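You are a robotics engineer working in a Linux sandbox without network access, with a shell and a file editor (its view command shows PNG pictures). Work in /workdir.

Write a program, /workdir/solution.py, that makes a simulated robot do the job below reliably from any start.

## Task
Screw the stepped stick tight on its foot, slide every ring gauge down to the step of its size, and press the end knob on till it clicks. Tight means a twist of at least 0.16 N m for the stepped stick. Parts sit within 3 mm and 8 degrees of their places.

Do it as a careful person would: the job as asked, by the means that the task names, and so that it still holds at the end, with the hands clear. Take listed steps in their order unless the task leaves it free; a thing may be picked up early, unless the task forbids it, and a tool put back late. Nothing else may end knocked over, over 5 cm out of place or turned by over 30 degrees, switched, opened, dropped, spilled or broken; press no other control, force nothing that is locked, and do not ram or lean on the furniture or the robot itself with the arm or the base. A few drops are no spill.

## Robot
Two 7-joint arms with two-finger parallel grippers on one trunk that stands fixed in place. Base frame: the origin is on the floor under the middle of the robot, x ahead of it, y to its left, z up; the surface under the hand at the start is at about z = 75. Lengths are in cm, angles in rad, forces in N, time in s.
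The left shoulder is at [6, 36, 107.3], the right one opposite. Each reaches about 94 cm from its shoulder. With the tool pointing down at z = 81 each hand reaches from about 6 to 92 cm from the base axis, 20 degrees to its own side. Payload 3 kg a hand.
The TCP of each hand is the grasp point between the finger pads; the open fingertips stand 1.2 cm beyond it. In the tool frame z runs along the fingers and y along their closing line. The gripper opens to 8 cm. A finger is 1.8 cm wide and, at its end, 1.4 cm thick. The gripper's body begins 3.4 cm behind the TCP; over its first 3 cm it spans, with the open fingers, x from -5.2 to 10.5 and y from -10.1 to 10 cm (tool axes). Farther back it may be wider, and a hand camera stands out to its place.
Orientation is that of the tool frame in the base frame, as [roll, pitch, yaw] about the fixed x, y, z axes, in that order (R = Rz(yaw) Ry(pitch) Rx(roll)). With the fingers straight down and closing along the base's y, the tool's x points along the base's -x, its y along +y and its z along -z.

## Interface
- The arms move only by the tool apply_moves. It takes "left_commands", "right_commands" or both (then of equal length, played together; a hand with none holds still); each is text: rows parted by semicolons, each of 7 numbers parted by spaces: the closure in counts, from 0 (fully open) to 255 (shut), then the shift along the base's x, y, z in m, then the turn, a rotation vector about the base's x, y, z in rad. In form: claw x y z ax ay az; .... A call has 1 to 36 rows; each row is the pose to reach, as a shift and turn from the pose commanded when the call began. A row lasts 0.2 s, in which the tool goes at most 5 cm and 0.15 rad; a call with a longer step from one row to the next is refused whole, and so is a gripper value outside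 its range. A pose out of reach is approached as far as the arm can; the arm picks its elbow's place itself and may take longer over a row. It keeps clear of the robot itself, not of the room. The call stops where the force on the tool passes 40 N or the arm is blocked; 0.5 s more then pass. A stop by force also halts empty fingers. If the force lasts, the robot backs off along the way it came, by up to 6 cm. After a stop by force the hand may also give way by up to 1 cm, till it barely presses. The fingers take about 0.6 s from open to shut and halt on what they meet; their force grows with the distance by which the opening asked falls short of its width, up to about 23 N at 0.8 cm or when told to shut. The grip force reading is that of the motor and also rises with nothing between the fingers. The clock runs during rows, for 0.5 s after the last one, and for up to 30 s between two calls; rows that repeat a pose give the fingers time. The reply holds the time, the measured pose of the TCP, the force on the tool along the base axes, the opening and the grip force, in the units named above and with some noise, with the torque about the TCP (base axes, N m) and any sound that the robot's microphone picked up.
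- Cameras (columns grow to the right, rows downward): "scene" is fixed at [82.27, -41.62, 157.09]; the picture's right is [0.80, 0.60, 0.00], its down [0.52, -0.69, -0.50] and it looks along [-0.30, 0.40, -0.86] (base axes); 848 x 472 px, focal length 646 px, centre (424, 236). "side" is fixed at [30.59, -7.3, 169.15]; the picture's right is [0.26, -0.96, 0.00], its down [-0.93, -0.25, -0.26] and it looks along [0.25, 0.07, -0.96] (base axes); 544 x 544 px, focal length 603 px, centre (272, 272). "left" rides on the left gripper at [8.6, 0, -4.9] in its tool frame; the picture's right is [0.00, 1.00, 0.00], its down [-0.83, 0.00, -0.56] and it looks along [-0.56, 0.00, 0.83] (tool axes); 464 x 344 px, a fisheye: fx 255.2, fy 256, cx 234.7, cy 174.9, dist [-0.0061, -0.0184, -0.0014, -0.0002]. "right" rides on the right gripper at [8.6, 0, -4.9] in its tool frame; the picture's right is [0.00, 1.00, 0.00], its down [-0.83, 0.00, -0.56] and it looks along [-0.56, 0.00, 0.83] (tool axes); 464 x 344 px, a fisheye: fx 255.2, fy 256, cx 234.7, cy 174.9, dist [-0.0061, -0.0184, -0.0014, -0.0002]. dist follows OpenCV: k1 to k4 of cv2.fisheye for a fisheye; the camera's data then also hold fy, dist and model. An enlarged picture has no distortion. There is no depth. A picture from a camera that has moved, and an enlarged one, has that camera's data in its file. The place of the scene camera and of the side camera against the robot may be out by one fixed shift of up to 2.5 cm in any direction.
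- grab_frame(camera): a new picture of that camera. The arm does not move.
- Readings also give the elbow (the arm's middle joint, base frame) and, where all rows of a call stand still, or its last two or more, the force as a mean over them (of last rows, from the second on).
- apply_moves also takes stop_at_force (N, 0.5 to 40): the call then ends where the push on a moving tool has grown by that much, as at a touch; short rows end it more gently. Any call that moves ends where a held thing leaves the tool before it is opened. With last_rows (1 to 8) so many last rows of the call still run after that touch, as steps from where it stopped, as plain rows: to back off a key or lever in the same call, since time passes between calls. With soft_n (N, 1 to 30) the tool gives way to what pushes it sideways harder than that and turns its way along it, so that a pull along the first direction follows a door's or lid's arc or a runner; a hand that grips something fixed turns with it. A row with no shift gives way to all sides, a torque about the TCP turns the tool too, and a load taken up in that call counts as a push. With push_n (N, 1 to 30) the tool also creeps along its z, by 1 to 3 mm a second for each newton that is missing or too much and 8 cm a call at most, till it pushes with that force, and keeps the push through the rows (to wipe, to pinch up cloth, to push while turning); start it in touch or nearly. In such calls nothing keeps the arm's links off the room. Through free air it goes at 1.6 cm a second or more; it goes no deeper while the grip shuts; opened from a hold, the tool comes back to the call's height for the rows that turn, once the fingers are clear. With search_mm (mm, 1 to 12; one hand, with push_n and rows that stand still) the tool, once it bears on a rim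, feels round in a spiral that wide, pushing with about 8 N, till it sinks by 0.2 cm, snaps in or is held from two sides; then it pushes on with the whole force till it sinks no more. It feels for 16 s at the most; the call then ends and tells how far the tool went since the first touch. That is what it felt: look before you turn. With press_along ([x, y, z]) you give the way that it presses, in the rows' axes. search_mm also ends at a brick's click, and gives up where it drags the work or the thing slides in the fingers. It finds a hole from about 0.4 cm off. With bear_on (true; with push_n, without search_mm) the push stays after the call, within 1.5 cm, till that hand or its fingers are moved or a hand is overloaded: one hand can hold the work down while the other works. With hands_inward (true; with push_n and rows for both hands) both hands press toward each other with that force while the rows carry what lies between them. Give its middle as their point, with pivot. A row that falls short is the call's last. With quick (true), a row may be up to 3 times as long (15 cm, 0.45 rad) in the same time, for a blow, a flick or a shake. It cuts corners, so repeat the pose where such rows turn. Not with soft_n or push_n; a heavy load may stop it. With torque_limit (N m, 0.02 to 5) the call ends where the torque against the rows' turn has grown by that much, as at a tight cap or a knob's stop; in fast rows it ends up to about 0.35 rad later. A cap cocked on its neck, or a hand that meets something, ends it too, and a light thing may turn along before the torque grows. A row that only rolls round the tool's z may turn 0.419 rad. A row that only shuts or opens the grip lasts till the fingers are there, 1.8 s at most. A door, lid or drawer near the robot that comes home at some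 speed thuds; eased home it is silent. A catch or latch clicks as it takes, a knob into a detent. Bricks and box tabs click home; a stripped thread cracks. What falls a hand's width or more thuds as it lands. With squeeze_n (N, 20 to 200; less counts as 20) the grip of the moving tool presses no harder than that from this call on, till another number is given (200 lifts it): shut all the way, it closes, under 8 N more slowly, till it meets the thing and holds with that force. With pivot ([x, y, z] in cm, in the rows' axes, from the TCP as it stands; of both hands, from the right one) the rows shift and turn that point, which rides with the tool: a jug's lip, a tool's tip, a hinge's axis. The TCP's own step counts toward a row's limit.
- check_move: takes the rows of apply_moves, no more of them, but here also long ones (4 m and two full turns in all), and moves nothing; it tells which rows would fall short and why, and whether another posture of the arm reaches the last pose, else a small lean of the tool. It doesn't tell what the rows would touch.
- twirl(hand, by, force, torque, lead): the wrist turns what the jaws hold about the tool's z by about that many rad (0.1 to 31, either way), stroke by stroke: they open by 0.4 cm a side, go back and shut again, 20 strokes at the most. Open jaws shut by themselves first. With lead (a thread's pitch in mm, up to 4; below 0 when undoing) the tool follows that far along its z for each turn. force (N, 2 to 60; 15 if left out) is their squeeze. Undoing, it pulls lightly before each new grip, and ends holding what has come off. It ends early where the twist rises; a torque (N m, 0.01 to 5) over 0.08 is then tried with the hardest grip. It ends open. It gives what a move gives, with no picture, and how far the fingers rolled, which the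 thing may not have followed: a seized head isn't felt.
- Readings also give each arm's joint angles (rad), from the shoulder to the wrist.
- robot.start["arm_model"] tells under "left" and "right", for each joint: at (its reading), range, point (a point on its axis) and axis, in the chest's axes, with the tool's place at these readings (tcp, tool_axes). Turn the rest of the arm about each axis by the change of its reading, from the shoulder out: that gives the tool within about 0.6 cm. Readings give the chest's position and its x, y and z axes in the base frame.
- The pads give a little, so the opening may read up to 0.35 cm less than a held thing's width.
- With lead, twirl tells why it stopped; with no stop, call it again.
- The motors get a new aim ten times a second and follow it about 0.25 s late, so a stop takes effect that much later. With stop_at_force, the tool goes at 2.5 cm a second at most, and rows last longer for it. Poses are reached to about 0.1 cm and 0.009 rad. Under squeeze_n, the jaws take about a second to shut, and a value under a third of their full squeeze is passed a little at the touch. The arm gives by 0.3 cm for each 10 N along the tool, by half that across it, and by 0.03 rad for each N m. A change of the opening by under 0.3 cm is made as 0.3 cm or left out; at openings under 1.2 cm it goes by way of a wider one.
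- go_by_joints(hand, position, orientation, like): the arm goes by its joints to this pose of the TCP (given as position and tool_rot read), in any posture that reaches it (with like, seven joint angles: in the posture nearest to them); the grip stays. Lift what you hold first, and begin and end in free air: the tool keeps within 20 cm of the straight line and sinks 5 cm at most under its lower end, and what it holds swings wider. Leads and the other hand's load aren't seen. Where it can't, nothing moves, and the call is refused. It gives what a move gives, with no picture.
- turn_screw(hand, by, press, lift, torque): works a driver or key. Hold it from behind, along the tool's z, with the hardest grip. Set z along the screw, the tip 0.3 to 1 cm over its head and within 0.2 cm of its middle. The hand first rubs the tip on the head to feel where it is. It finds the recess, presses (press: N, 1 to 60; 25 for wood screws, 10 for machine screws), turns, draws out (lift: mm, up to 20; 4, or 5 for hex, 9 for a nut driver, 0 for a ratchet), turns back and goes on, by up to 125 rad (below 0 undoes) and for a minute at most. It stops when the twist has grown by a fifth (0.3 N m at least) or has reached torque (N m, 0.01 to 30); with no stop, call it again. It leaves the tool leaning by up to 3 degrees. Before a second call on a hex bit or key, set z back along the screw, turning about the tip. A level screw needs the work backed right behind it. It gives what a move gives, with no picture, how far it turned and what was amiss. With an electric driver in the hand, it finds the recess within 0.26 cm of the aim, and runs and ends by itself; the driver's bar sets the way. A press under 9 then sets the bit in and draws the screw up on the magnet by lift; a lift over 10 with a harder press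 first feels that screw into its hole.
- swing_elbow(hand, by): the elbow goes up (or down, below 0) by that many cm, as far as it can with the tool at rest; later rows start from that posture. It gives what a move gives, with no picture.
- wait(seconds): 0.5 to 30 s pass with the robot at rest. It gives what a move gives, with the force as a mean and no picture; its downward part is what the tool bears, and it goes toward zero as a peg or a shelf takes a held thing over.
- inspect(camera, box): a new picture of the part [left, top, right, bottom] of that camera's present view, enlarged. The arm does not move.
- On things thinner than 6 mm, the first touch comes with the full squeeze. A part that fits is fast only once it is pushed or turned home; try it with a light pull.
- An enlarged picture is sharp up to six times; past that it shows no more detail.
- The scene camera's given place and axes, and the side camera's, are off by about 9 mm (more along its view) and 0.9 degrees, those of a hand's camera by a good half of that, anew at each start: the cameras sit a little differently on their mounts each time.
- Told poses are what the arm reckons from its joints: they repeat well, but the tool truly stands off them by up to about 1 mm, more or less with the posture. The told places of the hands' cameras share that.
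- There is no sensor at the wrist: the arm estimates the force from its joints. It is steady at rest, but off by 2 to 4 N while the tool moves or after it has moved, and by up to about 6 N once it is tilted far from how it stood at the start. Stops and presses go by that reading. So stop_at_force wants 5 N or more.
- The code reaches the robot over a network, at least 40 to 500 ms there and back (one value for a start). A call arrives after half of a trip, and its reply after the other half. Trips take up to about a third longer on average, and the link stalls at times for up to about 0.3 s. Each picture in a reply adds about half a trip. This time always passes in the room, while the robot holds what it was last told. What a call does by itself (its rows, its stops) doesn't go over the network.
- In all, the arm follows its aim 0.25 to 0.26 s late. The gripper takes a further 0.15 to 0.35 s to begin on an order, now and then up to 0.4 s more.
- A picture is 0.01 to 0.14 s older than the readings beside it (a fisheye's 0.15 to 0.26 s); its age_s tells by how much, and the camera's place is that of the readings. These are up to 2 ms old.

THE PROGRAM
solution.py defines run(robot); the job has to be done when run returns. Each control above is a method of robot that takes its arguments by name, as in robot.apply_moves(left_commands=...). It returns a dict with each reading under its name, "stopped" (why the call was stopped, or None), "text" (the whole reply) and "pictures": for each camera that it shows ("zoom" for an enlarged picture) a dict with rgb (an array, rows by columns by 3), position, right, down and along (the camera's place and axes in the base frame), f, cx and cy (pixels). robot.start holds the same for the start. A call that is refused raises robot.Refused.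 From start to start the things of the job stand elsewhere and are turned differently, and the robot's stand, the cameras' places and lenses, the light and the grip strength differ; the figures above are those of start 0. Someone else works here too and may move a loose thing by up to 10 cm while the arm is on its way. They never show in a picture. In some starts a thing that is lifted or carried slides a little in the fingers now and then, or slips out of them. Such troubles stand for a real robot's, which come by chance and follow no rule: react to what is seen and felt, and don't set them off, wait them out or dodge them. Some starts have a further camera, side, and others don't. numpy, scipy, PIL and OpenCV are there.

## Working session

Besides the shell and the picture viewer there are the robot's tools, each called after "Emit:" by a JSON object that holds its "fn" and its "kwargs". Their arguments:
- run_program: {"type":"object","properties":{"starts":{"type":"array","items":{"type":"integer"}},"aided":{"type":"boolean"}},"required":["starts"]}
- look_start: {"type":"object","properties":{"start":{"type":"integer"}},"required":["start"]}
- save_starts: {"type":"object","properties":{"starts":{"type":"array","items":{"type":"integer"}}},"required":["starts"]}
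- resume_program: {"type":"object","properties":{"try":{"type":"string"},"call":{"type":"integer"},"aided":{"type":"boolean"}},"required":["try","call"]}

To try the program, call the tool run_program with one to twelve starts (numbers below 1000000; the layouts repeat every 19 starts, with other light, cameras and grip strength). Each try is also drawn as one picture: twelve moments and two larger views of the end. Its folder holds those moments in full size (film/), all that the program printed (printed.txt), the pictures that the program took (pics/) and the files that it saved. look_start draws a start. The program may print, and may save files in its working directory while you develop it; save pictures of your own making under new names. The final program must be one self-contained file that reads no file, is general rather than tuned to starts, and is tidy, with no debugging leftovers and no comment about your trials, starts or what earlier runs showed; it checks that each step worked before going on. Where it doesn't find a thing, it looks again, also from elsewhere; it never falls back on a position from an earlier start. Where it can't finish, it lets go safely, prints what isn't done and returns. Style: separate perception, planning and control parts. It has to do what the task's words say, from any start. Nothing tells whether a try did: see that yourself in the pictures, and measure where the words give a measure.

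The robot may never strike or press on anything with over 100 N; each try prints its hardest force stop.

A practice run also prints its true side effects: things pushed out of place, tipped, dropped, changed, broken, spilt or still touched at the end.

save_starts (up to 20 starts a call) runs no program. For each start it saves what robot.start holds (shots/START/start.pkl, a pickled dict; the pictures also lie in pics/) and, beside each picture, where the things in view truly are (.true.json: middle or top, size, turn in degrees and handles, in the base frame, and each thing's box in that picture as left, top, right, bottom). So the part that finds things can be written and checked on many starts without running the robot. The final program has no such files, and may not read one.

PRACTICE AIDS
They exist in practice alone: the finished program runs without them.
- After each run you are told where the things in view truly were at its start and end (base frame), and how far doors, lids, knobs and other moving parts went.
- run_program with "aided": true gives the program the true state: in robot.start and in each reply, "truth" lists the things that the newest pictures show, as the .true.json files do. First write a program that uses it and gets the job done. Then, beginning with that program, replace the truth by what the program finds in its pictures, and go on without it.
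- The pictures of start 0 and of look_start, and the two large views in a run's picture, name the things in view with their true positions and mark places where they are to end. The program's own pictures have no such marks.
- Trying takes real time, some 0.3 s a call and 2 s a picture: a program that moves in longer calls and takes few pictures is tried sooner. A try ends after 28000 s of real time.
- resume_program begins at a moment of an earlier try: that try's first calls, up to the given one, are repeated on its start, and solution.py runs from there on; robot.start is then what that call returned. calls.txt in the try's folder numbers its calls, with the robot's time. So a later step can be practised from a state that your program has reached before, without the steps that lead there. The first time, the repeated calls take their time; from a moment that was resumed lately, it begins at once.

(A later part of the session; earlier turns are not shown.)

```bash
cd /workdir; tail -n +151 all.txt | grep -v -E "crucible|flask|leaflet"
```

```text
== 9 [51.76, 18.94, 106.5] [50.83, -18.59, 99.5] [-0.0, 0.01, 107.29] ['scene', 'right', 'left', 'side'] [ 78.54 -34.87 152.25] 576.3 (472, 848, 3) (344, 464, 3) 255.2
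    blue ring gauge [57.8, 10.9, 75.4] [3.0, 3.0, 0.9] 10.0 0 [75.0, 75.9]
    orange ring gauge [46.7, 14.9, 75.4] [2.8, 2.8, 0.9] 23.0 0 [75.0, 75.9]
    green ring gauge [62.6, -13.3, 76.4] [2.6, 2.6, 0.9] 179.0 0 [76.0, 76.9]
    purple ring gauge [47.0, -12.6, 75.4] [2.4, 2.4, 0.9] -149.0 0 [75.0, 75.9]
    yellow ring gauge [75.1, 9.9, 75.4] [2.2, 2.2, 0.9] 127.0 0 [75.0, 75.9]
    red ring gauge [69.7, 6.1, 76.4] [2.0, 2.0, 0.9] 162.0 11 [75.7, 77.1]
    teal ring gauge [73.7, -13.2, 76.4] [1.8, 1.8, 0.9] 113.0 0 [76.0, 76.9]
    stepped stick [68.1, 30.3, 76.7] [3.4, 3.4, 13.9] 102.0 101 [73.5, 79.9]
    end knob [46.0, 2.0, 75.9] [1.9, 1.9, 1.9] 0.0 0 [75.0, 76.9]
    gauge board [68.8, -10.5, 75.8] [16.0, 16.0, 1.6] -98.0 0 [75.0, 76.6]
    stick board [68.6, 24.4, 76.0] [8.0, 14.0, 2.0] -70.0 0 [75.0, 77.0]
== 10 [59.11, 24.46, 104.29] [55.16, -18.09, 106.18] [0.02, -0.0, 107.31] ['scene', 'right', 'left', 'side'] [ 71.08  51.71 149.96] 575.3 (472, 848, 3) (344, 464, 3) 255.2
    blue ring gauge [68.4, -27.0, 75.4] [3.0, 3.0, 0.9] 154.0 0 [75.0, 75.9]
    orange ring gauge [55.4, -18.2, 75.4] [2.8, 2.8, 0.9] 14.0 0 [75.0, 75.9]
    green ring gauge [65.5, 7.8, 76.0] [2.6, 2.6, 0.9] 116.0 31 [74.7, 77.3]
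    purple ring gauge [74.6, 2.1, 75.4] [2.4, 2.4, 0.9] 135.0 0 [75.0, 75.9]
    yellow ring gauge [55.8, 11.4, 75.4] [2.2, 2.2, 0.9] 127.0 0 [75.0, 75.9]
    red ring gauge [78.5, -14.5, 75.4] [2.0, 2.0, 0.9] -41.0 0 [75.0, 75.9]
    teal ring gauge [55.9, 7.1, 75.4] [1.8, 1.8, 0.9] 30.0 0 [75.0, 75.9]
    stepped stick [68.3, 20.3, 76.2] [3.4, 3.4, 13.9] -167.0 96 [73.7, 78.6]
    end knob [81.2, -5.7, 75.9] [1.9, 1.9, 1.9] -38.0 0 [75.0, 76.9]
    stick board [60.0, 25.6, 76.0] [8.0, 14.0, 2.0] -68.0 0 [75.0, 77.0]
    gauge board [68.5, -10.5, 75.8] [16.0, 16.0, 1.6] -90.0 0 [75.0, 76.6]
== 11 [61.09, 26.73, 100.94] [63.93, -25.58, 109.88] [-0.0, -0.01, 107.32] ['scene', 'right', 'left', 'side'] [ 20.35  62.02 133.47] 507.2 (472, 848, 3) (344, 464, 3) 255.2
    blue ring gauge [56.6, 11.9, 75.4] [3.0, 3.0, 0.9] 97.0 0 [75.0, 75.9]
    orange ring gauge [70.7, -0.9, 75.4] [2.8, 2.8, 0.9] -119.0 0 [75.0, 75.9]
    green ring gauge [50.8, -11.6, 75.4] [2.6, 2.6, 0.9] -39.0 0 [75.0, 75.9]
    purple ring gauge [49.5, 7.6, 75.4] [2.4, 2.4, 0.9] -100.0 0 [75.0, 75.9]
    yellow ring gauge [57.1, 5.5, 75.4] [2.2, 2.2, 0.9] -103.0 0 [75.0, 75.9]
    red ring gauge [72.4, -6.1, 75.9] [2.0, 2.0, 0.9] -158.0 37 [74.8, 77.0]
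    teal ring gauge [57.3, -25.2, 75.4] [1.8, 1.8, 0.9] 38.0 0 [75.0, 75.9]
    stepped stick [43.9, 25.7, 76.7] [3.4, 3.4, 13.9] 170.0 101 [73.5, 79.9]
    end knob [63.9, 25.2, 75.9] [1.9, 1.9, 1.9] -95.0 98 [74.7, 77.1]
    stick board [55.4, 24.0, 76.0] [8.0, 14.0, 2.0] -91.0 0 [75.0, 77.0]
== 12 [53.57, 32.69, 103.48] [62.76, -25.49, 109.94] [0.01, 0.01, 107.3] ['scene', 'right', 'left', 'side'] [ 16.85  59.43 135.63] 648.4 (472, 848, 3) (344, 464, 3) 255.2
    blue ring gauge [66.5, 6.3, 76.1] [3.0, 3.0, 0.9] 175.0 31 [74.9, 77.4]
    orange ring gauge [50.0, 3.4, 75.4] [2.8, 2.8, 0.9] 65.0 0 [75.0, 75.9]
    green ring gauge [59.2, 9.4, 75.4] [2.6, 2.6, 0.9] 53.0 0 [75.0, 75.9]
    purple ring gauge [75.6, 0.2, 75.4] [2.4, 2.4, 0.9] -164.0 0 [75.0, 75.9]
    yellow ring gauge [75.6, 6.7, 75.4] [2.2, 2.2, 0.9] -48.0 0 [75.0, 75.9]
    red ring gauge [78.3, -13.9, 76.0] [2.0, 2.0, 0.9] -149.0 43 [74.8, 77.1]
    teal ring gauge [47.2, -11.8, 75.4] [1.8, 1.8, 0.9] -96.0 0 [75.0, 75.9]
    stepped stick [58.5, -9.0, 76.2] [3.4, 3.4, 13.9] 39.0 96 [73.6, 78.8]
    end knob [52.7, 17.4, 75.9] [1.9, 1.9, 1.9] 46.0 0 [75.0, 76.9]
    stick board [63.5, 18.5, 76.0] [8.0, 14.0, 2.0] -90.0 0 [75.0, 77.0]
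    gauge board [68.7, -20.2, 75.8] [16.0, 16.0, 1.6] -99.0 0 [75.0, 76.6]
== 13 [62.36, 27.72, 104.68] [62.22, -31.67, 109.14] [-0.02, 0.01, 107.3] ['scene', 'right', 'left', 'side'] [ 88.52 -39.18 155.87] 632.7 (472, 848, 3) (344, 464, 3) 255.2
    blue ring gauge [77.0, -5.6, 75.4] [3.0, 3.0, 0.9] 173.0 0 [75.0, 75.9]
    orange ring gauge [70.0, -12.8, 76.4] [2.8, 2.8, 0.9] 10.0 0 [76.0, 76.9]
    green ring gauge [42.9, -0.8, 75.4] [2.6, 2.6, 0.9] 46.0 0 [75.0, 75.9]
    purple ring gauge [74.3, 5.7, 75.4] [2.4, 2.4, 0.9] 39.0 0 [75.0, 75.9]
    yellow ring gauge [58.7, -21.4, 75.4] [2.2, 2.2, 0.9] 93.0 0 [75.0, 75.9]
    red ring gauge [46.7, 9.5, 75.4] [2.0, 2.0, 0.9] 70.0 0 [75.0, 75.9]
    teal ring gauge [47.7, -8.9, 75.4] [1.8, 1.8, 0.9] 127.0 0 [75.0, 75.9]
    stepped stick [76.3, 14.3, 76.2] [3.4, 3.4, 13.9] -134.0 96 [73.2, 79.1]
    end knob [61.8, 18.7, 76.9] [1.9, 1.9, 1.9] -155.0 0 [76.0, 77.9]
    stick board [61.1, 21.6, 76.0] [8.0, 14.0, 2.0] -102.0 0 [75.0, 77.0]
    gauge board [65.1, -7.8, 75.8] [16.0, 16.0, 1.6] -91.0 0 [75.0, 76.6]
== 14 [49.68, 22.01, 109.18] [57.12, -30.93, 104.94] [0.01, 0.0, 107.29] ['scene', 'right', 'left', 'side'] [ 25.48  86.53 151.49] 648.4 (472, 848, 3) (344, 464, 3) 255.2
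    blue ring gauge [59.9, -15.1, 75.4] [3.0, 3.0, 0.9] -137.0 0 [75.0, 75.9]
    orange ring gauge [73.8, 8.1, 75.4] [2.8, 2.8, 0.9] 38.0 0 [75.0, 75.9]
    green ring gauge [64.4, -6.5, 75.4] [2.6, 2.6, 0.9] -60.0 0 [75.0, 75.9]
    purple ring gauge [79.9, -21.3, 76.4] [2.4, 2.4, 0.9] -50.0 0 [76.0, 76.9]
    yellow ring gauge [67.7, -12.5, 76.0] [2.2, 2.2, 0.9] 78.0 90 [74.5, 77.6]
    red ring gauge [65.7, 8.4, 75.4] [2.0, 2.0, 0.9] 36.0 0 [75.0, 75.9]
    teal ring gauge [61.8, -0.4, 75.4] [1.8, 1.8, 0.9] -94.0 0 [75.0, 75.9]
    stepped stick [79.5, 4.6, 76.7] [3.4, 3.4, 13.9] -20.0 90 [74.9, 78.5]
    end knob [89.0, 10.6, 75.9] [1.9, 1.9, 1.9] -109.0 0 [75.0, 76.9]
    gauge board [76.4, -20.5, 75.8] [16.0, 16.0, 1.6] -94.0 0 [75.0, 76.6]
    stick board [73.5, 18.5, 76.0] [8.0, 14.0, 2.0] -90.0 0 [75.0, 77.0]
== 15 [65.9, 14.32, 101.89] [41.37, -33.67, 101.21] [-0.01, -0.02, 107.31] ['scene', 'right', 'left', 'side'] [ 90.66  23.56 154.93] 503.1 (472, 848, 3) (344, 464, 3) 255.2
    blue ring gauge [59.7, -1.8, 75.4] [3.0, 3.0, 0.9] 92.0 0 [75.0, 75.9]
    orange ring gauge [64.7, -33.4, 76.3] [2.8, 2.8, 0.9] -157.0 42 [74.7, 77.8]
    green ring gauge [57.3, -43.1, 75.4] [2.6, 2.6, 0.9] 114.0 0 [75.0, 75.9]
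    purple ring gauge [44.7, -22.7, 75.4] [2.4, 2.4, 0.9] 125.0 0 [75.0, 75.9]
    yellow ring gauge [61.2, -16.2, 76.0] [2.2, 2.2, 0.9] -110.0 37 [74.8, 77.2]
    red ring gauge [46.2, -3.8, 75.4] [2.0, 2.0, 0.9] -151.0 0 [75.0, 75.9]
    teal ring gauge [75.8, -19.0, 75.4] [1.8, 1.8, 0.9] 10.0 0 [75.0, 75.9]
    stepped stick [78.2, -3.9, 76.2] [3.4, 3.4, 13.9] 147.0 96 [73.2, 79.1]
    end knob [72.4, -22.8, 75.9] [1.9, 1.9, 1.9] 105.0 0 [75.0, 76.9]
    stick board [63.5, 8.5, 76.0] [8.0, 14.0, 2.0] -90.0 0 [75.0, 77.0]
    gauge board [59.7, -24.9, 75.8] [16.0, 16.0, 1.6] -92.0 0 [75.0, 76.6]
== 16 [51.63, 34.03, 103.54] [60.64, -12.34, 106.27] [0.0, 0.0, 107.3] ['scene', 'right', 'left', 'side'] [ 89.33 -40.62 139.61] 551.4 (472, 848, 3) (344, 464, 3) 255.2
    blue ring gauge [51.5, -3.6, 75.4] [3.0, 3.0, 0.9] -159.0 0 [75.0, 75.9]
    orange ring gauge [76.0, 14.6, 75.4] [2.8, 2.8, 0.9] 71.0 0 [75.0, 75.9]
    green ring gauge [75.3, 4.1, 75.4] [2.6, 2.6, 0.9] 173.0 0 [75.0, 75.9]
    purple ring gauge [68.6, 10.9, 75.9] [2.4, 2.4, 0.9] -81.0 28 [74.8, 77.1]
    yellow ring gauge [77.0, 19.5, 75.4] [2.2, 2.2, 0.9] 48.0 0 [75.0, 75.9]
    red ring gauge [42.8, -11.5, 75.4] [2.0, 2.0, 0.9] 117.0 0 [75.0, 75.9]
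    teal ring gauge [61.5, 4.6, 76.2] [1.8, 1.8, 0.9] -12.0 0 [75.8, 76.7]
    stepped stick [50.0, 11.0, 76.2] [3.4, 3.4, 13.9] 138.0 96 [73.5, 78.9]
    end knob [62.2, 15.0, 75.9] [1.9, 1.9, 1.9] 171.0 0 [75.0, 76.9]
    gauge board [63.5, -10.5, 75.8] [16.0, 16.0, 1.6] -90.0 0 [75.0, 76.6]
    stick board [63.5, 23.5, 76.0] [8.0, 14.0, 2.0] -90.0 0 [75.0, 77.0]
== 17 [59.76, 10.64, 107.01] [56.91, -28.86, 103.08] [-0.01, -0.01, 107.29] ['scene', 'right', 'left', 'side'] [ 88.55  37.06 147.83] 585.3 (472, 848, 3) (344, 464, 3) 255.2
    blue ring gauge [78.2, -17.7, 76.4] [3.0, 3.0, 0.9] -89.0 0 [76.0, 76.9]
    orange ring gauge [79.1, -7.8, 75.4] [2.8, 2.8, 0.9] 74.0 0 [75.0, 75.9]
    green ring gauge [71.6, -12.9, 76.1] [2.6, 2.6, 0.9] 97.0 34 [74.9, 77.3]
    purple ring gauge [61.9, -29.0, 76.1] [2.4, 2.4, 0.9] 85.0 36 [74.7, 77.4]
    yellow ring gauge [72.3, -19.3, 76.4] [2.2, 2.2, 0.9] 12.0 0 [76.0, 76.9]
    red ring gauge [64.0, -8.6, 75.4] [2.0, 2.0, 0.9] 93.0 0 [75.0, 75.9]
    teal ring gauge [49.9, -17.7, 75.4] [1.8, 1.8, 0.9] -69.0 0 [75.0, 75.9]
    stepped stick [59.7, 2.0, 76.2] [3.4, 3.4, 13.9] 110.0 96 [73.1, 79.2]
    end knob [79.1, 2.2, 75.9] [1.9, 1.9, 1.9] -123.0 0 [75.0, 76.9]
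    gauge board [70.3, -21.5, 75.8] [16.0, 16.0, 1.6] -94.0 0 [75.0, 76.6]
    stick board [68.5, 13.5, 76.0] [8.0, 14.0, 2.0] -90.0 0 [75.0, 77.0]
== 18 [40.89, 3.75, 109.62] [45.01, -32.14, 108.85] [-0.0, 0.0, 107.31] ['scene', 'right', 'left', 'side'] [ 33.24  27.81 151.07] 648.4 (472, 848, 3) (344, 464, 3) 255.2
    blue ring gauge [52.9, -27.2, 75.4] [3.0, 3.0, 0.9] 31.0 0 [75.0, 75.9]
    orange ring gauge [79.5, 1.6, 75.4] [2.8, 2.8, 0.9] 4.0 0 [75.0, 75.9]
    green ring gauge [65.3, -16.9, 76.4] [2.6, 2.6, 0.9] 29.0 0 [76.0, 76.9]
    purple ring gauge [59.1, -5.3, 75.4] [2.4, 2.4, 0.9] -164.0 0 [75.0, 75.9]
    yellow ring gauge [75.4, -31.8, 76.4] [2.2, 2.2, 0.9] -156.0 0 [76.0, 76.9]
    red ring gauge [64.6, -0.4, 75.4] [2.0, 2.0, 0.9] 105.0 0 [75.0, 75.9]
    teal ring gauge [72.8, -40.8, 75.4] [1.8, 1.8, 0.9] -94.0 0 [75.0, 75.9]
    stepped stick [74.0, -7.7, 77.2] [3.4, 3.4, 13.9] -38.0 85 [74.4, 80.1]
    end knob [67.6, -5.6, 76.9] [1.9, 1.9, 1.9] 27.0 10 [75.7, 78.0]
    gauge board [71.4, -24.1, 75.8] [16.0, 16.0, 1.6] -98.0 0 [75.0, 76.6]
    stick board [68.5, 8.5, 76.0] [8.0, 14.0, 2.0] -90.0 0 [75.0, 77.0]
```

View /workdir/tmp/m0.png

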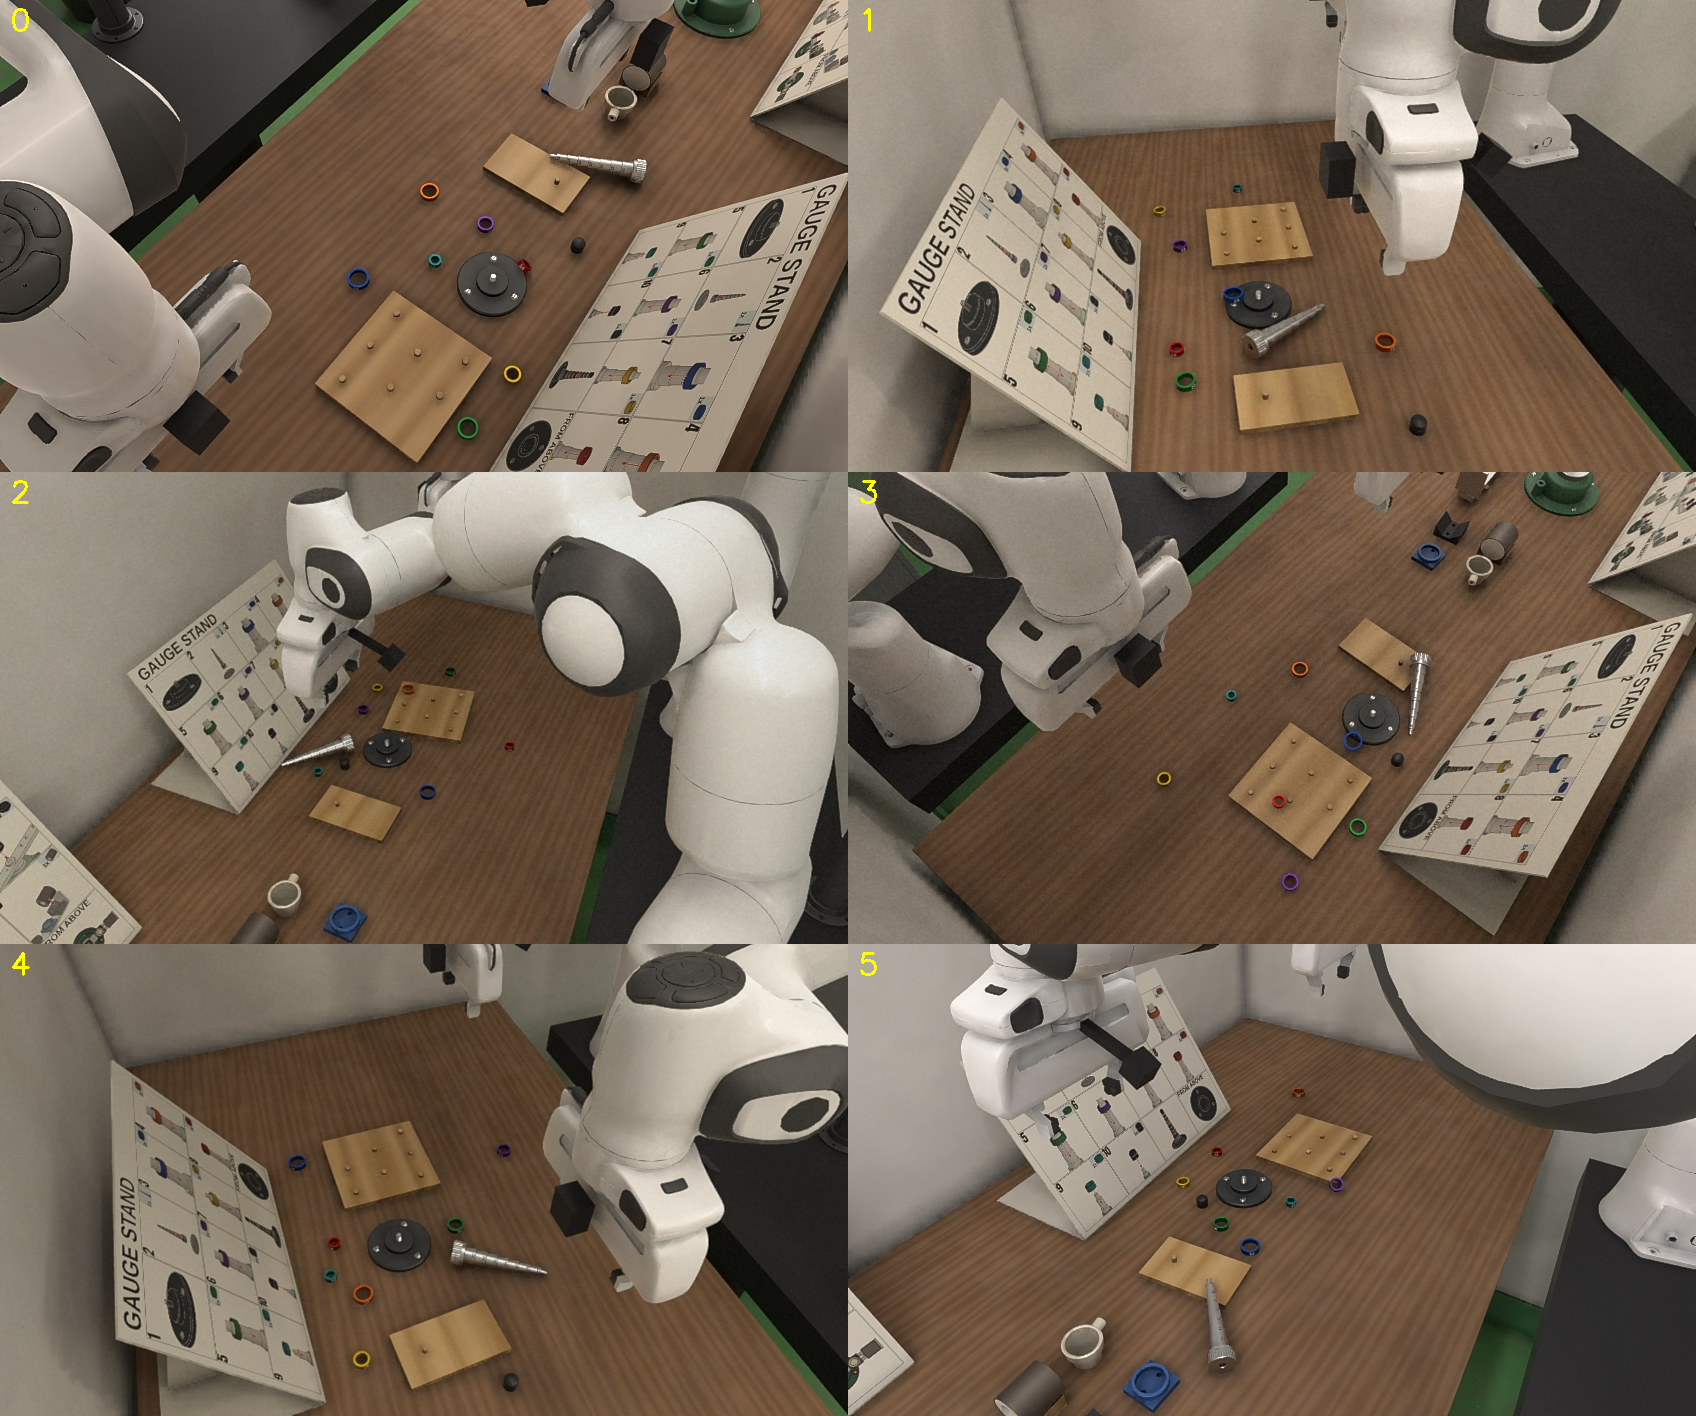

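View /workdir/tmp/m6.png

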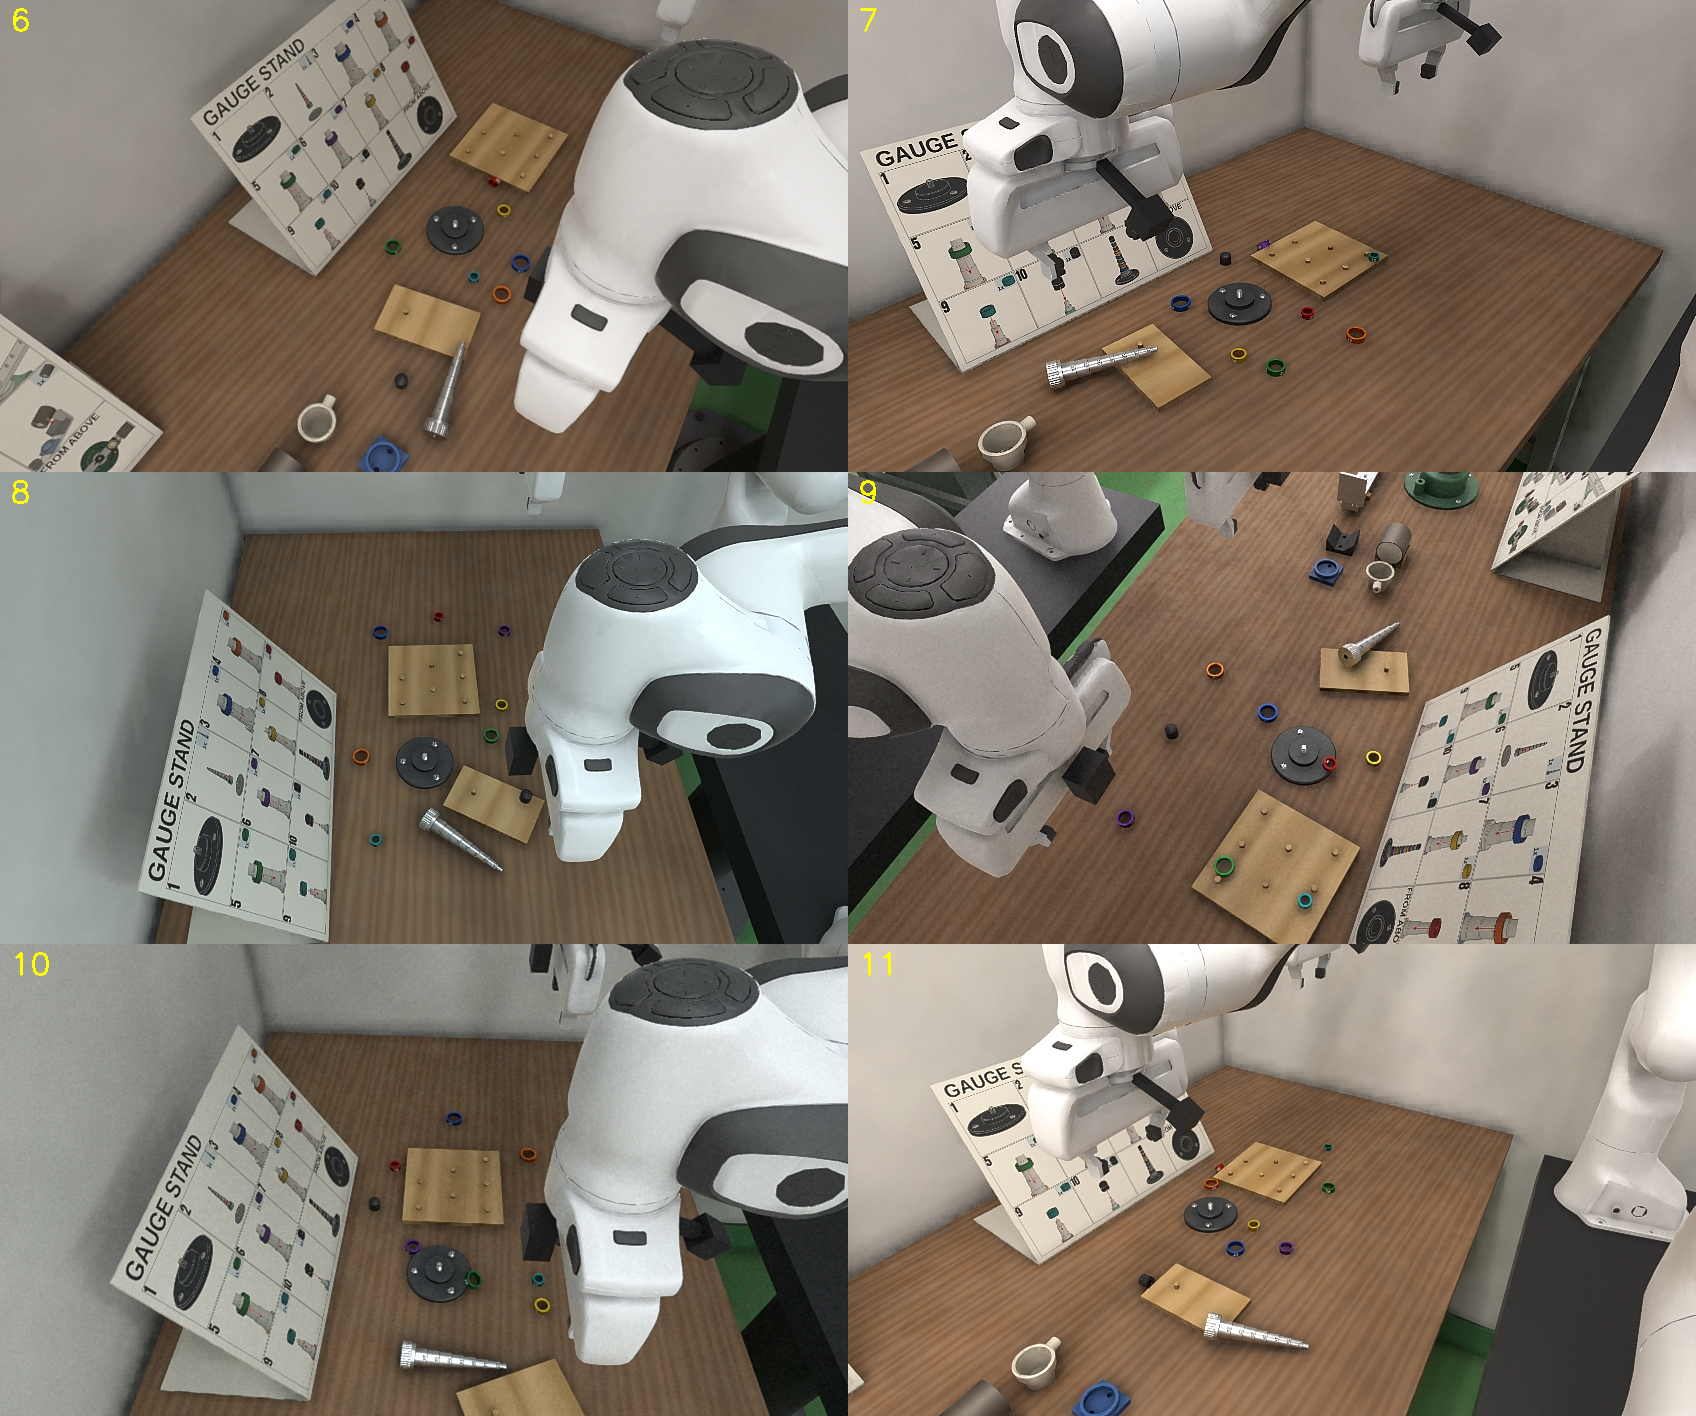

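View /workdir/tmp/m12.png

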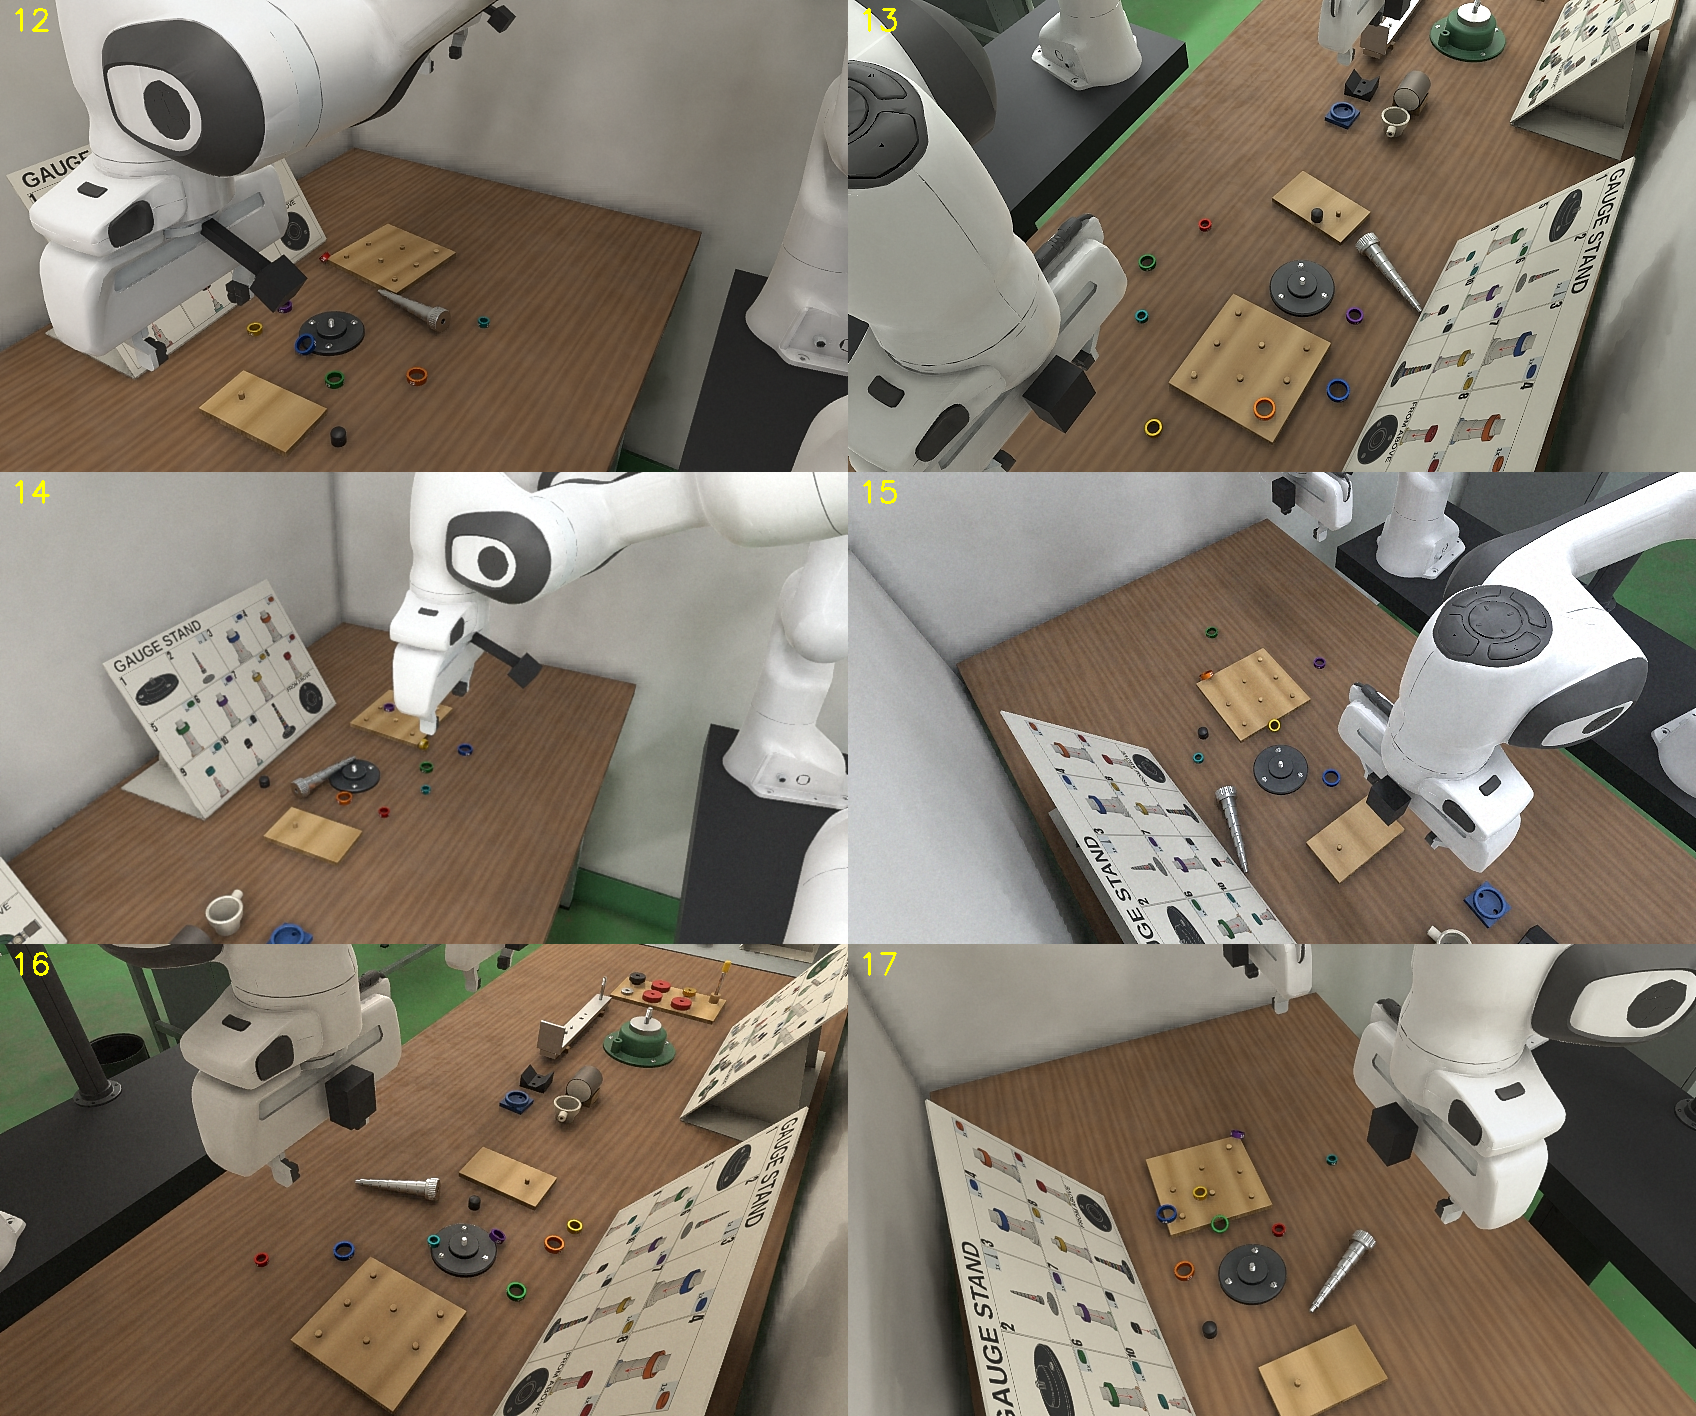

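```bash
cd /workdir; cat > solution.py <<'EOF'
import numpy as np, pickle
from PIL import Image
def run(robot):
    def z(cam, box, name):
        r = robot.inspect(camera=cam, box=box)
        p = r['pictures']['zoom']
        print(name, {k:(v if k!='rgb' else v.shape) for k,v in p.items()}, r['t'])
        Image.fromarray(p['rgb']).save(name+'.png')
        return r
    print(robot.start.keys())
    print(robot.start.get('truth'))
    print(dir(robot))
    r=z('side',[230,0,544,180],'z_leaf')
    print(r['text'])
    z('scene',[540,130,660,200],'z_stick')
    z('scene',[450,230,600,320],'z_foot')
    z('left',[270,40,350,170],'z_left')
    z('scene',[560,170,848,330],'z_leaf2')
    z('scene',[490,300,780,472],'z_leaf3')
    r=robot.apply_moves(left_commands="0 0 0 0.02 0 0 0")
    print(r['text'], r.keys(), r['pictures'].keys())
    r=robot.check_move(left_commands="0 0.5 0 0.02 0 0 0")
    print(r['text'], r.keys())
    r=robot.check_move(left_commands="0 0.0 0 0.02 0 0 1;0 0.0 0 0.02 0 0 2;0 0.0 0 0.02 0 0 3")
    print(r['text'], r.keys())
    r=robot.grab_frame(camera='left')
    print(r['text'], r.keys())
EOF
```

```text
(no output)
```

Emit:
{"fn": "run_program", "kwargs": {"starts": [0], "aided": true}}

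```text
start 0: the program crashed; ended at 0 s after 1 calls; force stops 0; side effects: none; picture: runs/002_start0/film.png
truly, at the start (base frame, cm): blue ring gauge middle [50.5, -13.8, 75.4], turned -95.0 degrees; orange ring gauge middle [49.8, 3.5, 75.4], turned -21.0 degrees; green ring gauge middle [73.9, -21.5, 75.4], turned -85.0 degrees; purple ring gauge middle [59.6, 3.8, 75.4], turned -52.0 degrees; yellow ring gauge middle [74.7, -12.7, 75.4], turned 111.0 degrees; red ring gauge middle [67.7, 1.1, 76.0], turned -16.0 degrees; teal ring gauge middle [57.2, -5.3, 75.4], turned 13.0 degrees; stepped stick middle [67.3, 21.9, 76.6], turned 115.0 degrees; end knob middle [72.0, 8.5, 75.9], turned 79.0 degrees; stick board middle [60.7, 15.8, 76.0], turned -90.0 degrees; crucible middle [64.6, 33.3, 76.8], turned -80.0 degrees; gauge board middle [63.5, -20.5, 75.8], turned -90.0 degrees; gauge leaflet middle [87.9, -4.7, 88.3], turned -89.0 degrees; crucible carriage middle [55.0, 33.0, 75.9], turned -93.0 degrees; plaster flask middle [64.5, 42.0, 78.3], turned -90.0 degrees; flask chock middle [64.5, 42.0, 76.2], turned -90.0 degrees
truly, at the end (base frame, cm): blue ring gauge middle [50.5, -13.8, 75.4], turned -95.0 degrees; orange ring gauge middle [49.8, 3.5, 75.4], turned -21.0 degrees; green ring gauge middle [73.9, -21.5, 75.4], turned -85.0 degrees; purple ring gauge middle [59.6, 3.8, 75.4], turned -52.0 degrees; yellow ring gauge middle [74.7, -12.7, 75.4], turned 111.0 degrees; red ring gauge middle [67.7, 1.1, 76.0], turned -16.0 degrees; teal ring gauge middle [57.2, -5.3, 75.4], turned 13.0 degrees; stepped stick middle [67.3, 21.9, 76.6], turned 115.0 degrees; end knob middle [72.0, 8.5, 75.9], turned 79.0 degrees;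 stick board middle [60.7, 15.8, 76.0], turned -90.0 degrees; crucible middle [64.6, 33.3, 76.8], turned -80.0 degrees; gauge board middle [63.5, -20.5, 75.8], turned -90.0 degrees; gauge leaflet middle [87.9, -4.7, 88.3], turned -89.0 degrees; crucible carriage middle [55.0, 33.0, 75.9], turned -93.0 degrees; plaster flask middle [64.5, 42.0, 78.3], turned -90.0 degrees; flask chock middle [64.5, 42.0, 76.2], turned -90.0 degrees
top_z': [75.0, 75.9]}, {'name': 'red ring gauge', 'centre': [67.7, 1.1, 76.0], 'size': [2.0, 2.0, 0.9], 'yaw': -16.0, 'tilt': 46, 'foot_top_z': [74.8, 77.2]}, {'name': 'teal ring gauge', 'centre': [57.2, -5.3, 75.4], 'size': [1.8, 1.8, 0.9], 'yaw': 13.0, 'tilt': 0, 'foot_top_z': [75.0, 75.9]}, {'name': 'stepped stick', 'centre': [67.3, 21.9, 76.6], 'size': [3.4, 3.4, 13.9], 'yaw': 115.0, 'tilt': 91, 'foot_top_z': [74.2, 79.1]}, {'name': 'end knob', 'centre': [72.0, 8.5, 75.9], 'size': [1.9, 1.9, 1.9], 'yaw': 79.0, 'tilt': 0, 'foot_top_z': [75.0, 76.9]}, {'name': 'stick board', 'centre': [60.7, 15.8, 76.0], 'size': [8.0, 14.0, 2.0], 'yaw': -90.0, 'tilt': 0, 'foot_top_z': [75.0, 77.0]}, {'name': 'crucible', 'centre': [64.6, 33.3, 76.8], 'size': [6.3, 4.8, 3.7], 'yaw': -80.0, 'tilt': 0, 'foot_top_z': [75.0, 78.7]}, {'name': 'gauge board', 'centre': [63.5, -20.5, 75.8], 'size': [16.0, 16.0, 1.6], 'yaw': -90.0, 'tilt': 0, 'foot_top_z': [75.0, 76.6]}, {'name': 'gauge leaflet', 'centre': [87.9, -4.7, 88.3], 'size': [42.0, 19.3, 26.5], 'yaw': -89.0, 'tilt': 0, 'foot_top_z': [75.0, 101.5]}, {'name': 'crucible carriage', 'centre': [55.0, 33.0, 75.9], 'size': [4.8, 4.8, 1.8], 'yaw': -93.0, 'tilt': 0, 'foot_top_z': [75.0, 76.8]}, {'name': 'plaster flask', 'centre': [64.5, 42.0, 78.3], 'size': [5.5, 5.0, 5.0], 'yaw': -90.0, 'tilt': 1, 'foot_top_z': [75.8, 80.9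]}, {'name': 'flask chock', 'centre': [64.5, 42.0, 76.2], 'size': [4.4, 5.2, 2.4], 'yaw': -90.0, 'tilt': 0, 'foot_top_z': [75.0, 77.4]}]
['Refused', '__class__', '__delattr__', '__dict__', '__dir__', '__doc__', '__eq__', '__firstlineno__', '__format__', '__ge__', '__getattr__', '__getattribute__', '__getstate__', '__gt__', '__hash__', '__init__', '__init_subclass__', '__le__', '__lt__', '__module__', '__ne__', '__new__', '__reduce__', '__reduce_ex__', '__repr__', '__setattr__', '__sizeof__', '__static_attributes__', '__str__', '__subclasshook__', '__weakref__', '_answer', '_n', 'start']
Traceback (most recent call last):
  File "solution.py", line 13, in run
    r=z('side',[230,0,544,180],'z_leaf')
  File "solution.py", line 7, in z
    print(name, {k:(v if k!='rgb' else v.shape) for k,v in p.items()}, r['t'])
                                                                       ~^^^^^
KeyError: 't'
```

```bash
cd /workdir; sed -i "s/, r\['t'\])/, r.keys())/; /print(robot.start.get('truth'))/d; /print(dir(robot))/d" solution.py
```

```text
(no output)
```

Emit:
{"fn": "run_program", "kwargs": {"starts": [0]}}

```text
start 0: the program ran to its end; ended at 4 s after 10 calls; force stops 0; side effects: none; picture: runs/003_start0/film.png
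truly, at the start (base frame, cm): blue ring gauge middle [50.5, -13.8, 75.4], turned -95.0 degrees; orange ring gauge middle [49.8, 3.5, 75.4], turned -21.0 degrees; green ring gauge middle [73.9, -21.5, 75.4], turned -85.0 degrees; purple ring gauge middle [59.6, 3.8, 75.4], turned -52.0 degrees; yellow ring gauge middle [74.7, -12.7, 75.4], turned 111.0 degrees; red ring gauge middle [67.7, 1.1, 76.0], turned -16.0 degrees; teal ring gauge middle [57.2, -5.3, 75.4], turned 13.0 degrees; stepped stick middle [67.3, 21.9, 76.6], turned 115.0 degrees; end knob middle [72.0, 8.5, 75.9], turned 79.0 degrees; stick board middle [60.7, 15.8, 76.0], turned -90.0 degrees; crucible middle [64.6, 33.3, 76.8], turned -80.0 degrees; gauge board middle [63.5, -20.5, 75.8], turned -90.0 degrees; gauge leaflet middle [87.9, -4.7, 88.3], turned -89.0 degrees; crucible carriage middle [55.0, 33.0, 75.9], turned -93.0 degrees; plaster flask middle [64.5, 42.0, 78.3], turned -90.0 degrees; flask chock middle [64.5, 42.0, 76.2], turned -90.0 degrees
truly, at the end (base frame, cm): blue ring gauge middle [50.5, -13.8, 75.4], turned -95.0 degrees; orange ring gauge middle [49.8, 3.5, 75.4], turned -21.0 degrees; green ring gauge middle [73.9, -21.5, 75.4], turned -85.0 degrees; purple ring gauge middle [59.6, 3.8, 75.4], turned -52.0 degrees; yellow ring gauge middle [74.7, -12.7, 75.4], turned 111.0 degrees; red ring gauge middle [67.7, 1.1, 76.0], turned -16.0 degrees; teal ring gauge middle [57.2, -5.3, 75.4], turned 13.0 degrees; stepped stick middle [67.3, 21.9, 76.6], turned 115.0 degrees; end knob middle [72.0, 8.5, 75.9], turned 79.0 degrees; stick board middle [60.7, 15.8, 76.0], turned -90.0 degrees; gauge board middle [63.5, -20.5, 75.8], turned -90.0 degrees; crucible middle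 [64.6, 33.3, 76.8], turned -80.0 degrees; gauge leaflet middle [87.9, -4.7, 88.3], turned -89.0 degrees; crucible carriage middle [55.0, 33.0, 75.9], turned -93.0 degrees; plaster flask middle [64.5, 42.0, 78.3], turned -90.0 degrees; flask chock middle [64.5, 42.0, 76.2], turned -90.0 degrees
ct_keys(['stopped', 'text', '2.94 times; it has an f, cx and cy of its own', 'pictures'])
z_leaf2 {'position': array([ 82.27, -41.62, 157.09]), 'right': array([0.7999, 0.6002, 0.    ]), 'down': array([ 0.5183, -0.6908, -0.5042]), 'along': array([-0.3026,  0.4033, -0.8636]), 'f': 1902.1, 'cx': -400.4, 'cy': 194.8, 'age_s': 0.056, 'rgb': (472, 848, 3)} dict_keys(['stopped', 'text', '2.94 times; it has an f, cx and cy of its own', 'pictures'])
z_leaf3 {'position': array([ 82.27, -41.62, 157.09]), 'right': array([0.7999, 0.6002, 0.    ]), 'down': array([ 0.5183, -0.6908, -0.5042]), 'along': array([-0.3026,  0.4033, -0.8636]), 'f': 1772.8, 'cx': -155.0, 'cy': -175.6, 'age_s': 0.071, 'rgb': (472, 848, 3)} dict_keys(['stopped', 'text', '2.74 times; it has an f, cx and cy of its own', 'pictures'])
t: 3.6
left_position: [66.15, 12.85, 104.25]
left_tool_rot: [3.141, 0.0, 3.141]
left_force: [1.4, 0.9, 0.2]
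left_wrist_torque: [-0.06, 0.05, 0.02]
left_width: 7.99
left_grasp_force: 0.0
left_joint angles: [0.321, 0.314, 0.052, 1.723, -0.019, 1.105, 0.379]
left_elbow: [22.6, 30.0, 134.8]
right_position: [56.75, -40.4, 101.07]
right_tool_rot: [-3.142, 0.0, -3.14]
right_force: [-0.1, 0.6, -0.2]
right_wrist_torque: [-0.07, -0.05, 0.02]
right_width: 7.99
right_grasp_force: 0.0
right_joint angles: [-0.099, -0.042, 0.012, 2.285, 0.0, 0.899, -0.089]
right_elbow: [12.91, -36.61, 139.21]
left joints allow a turn about the tool's z of: [4.189, -1.745]
chest position: [0.0, -0.01, 107.31]
chest axes: [[1.0, 0.0, -0.0001], [0.0, 1.0, 0.0], [0.0001, 0.0, 1.0]] dict_keys(['stopped', 'text', 't', 'left_position', 'left_tool_rot', 'left_force', 'left_wrist_torque', 'left_width', 'left_grasp_force', 'left_joint angles', 'left_elbow', 'right_position', 'right_tool_rot', 'right_force', 'right_wrist_torque', 'right_width', 'right_grasp_force', 'right_joint angles', 'right_elbow', "left joints allow a turn about the tool's z of", 'chest position', 'chest axes', 'pictures']) dict_keys([])
left hand would fall short: row 1 (row 1: the arm is stretched; short by 35.3 cm and 0.0 rad; no clear posture reaches the last pose from here) dict_keys(['stopped', 'text', 'left hand would fall short', 'pictures'])
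left hand would fall short: row 3 (row 3: joint 7 at its end (1 is at the shoulder); short by 0.0 cm and 0.628 rad; another posture of the arm reaches the last pose) dict_keys(['stopped', 'text', 'left hand would fall short', 'pictures'])
taken dict_keys(['stopped', 'text', 'taken', 'pictures'])
```

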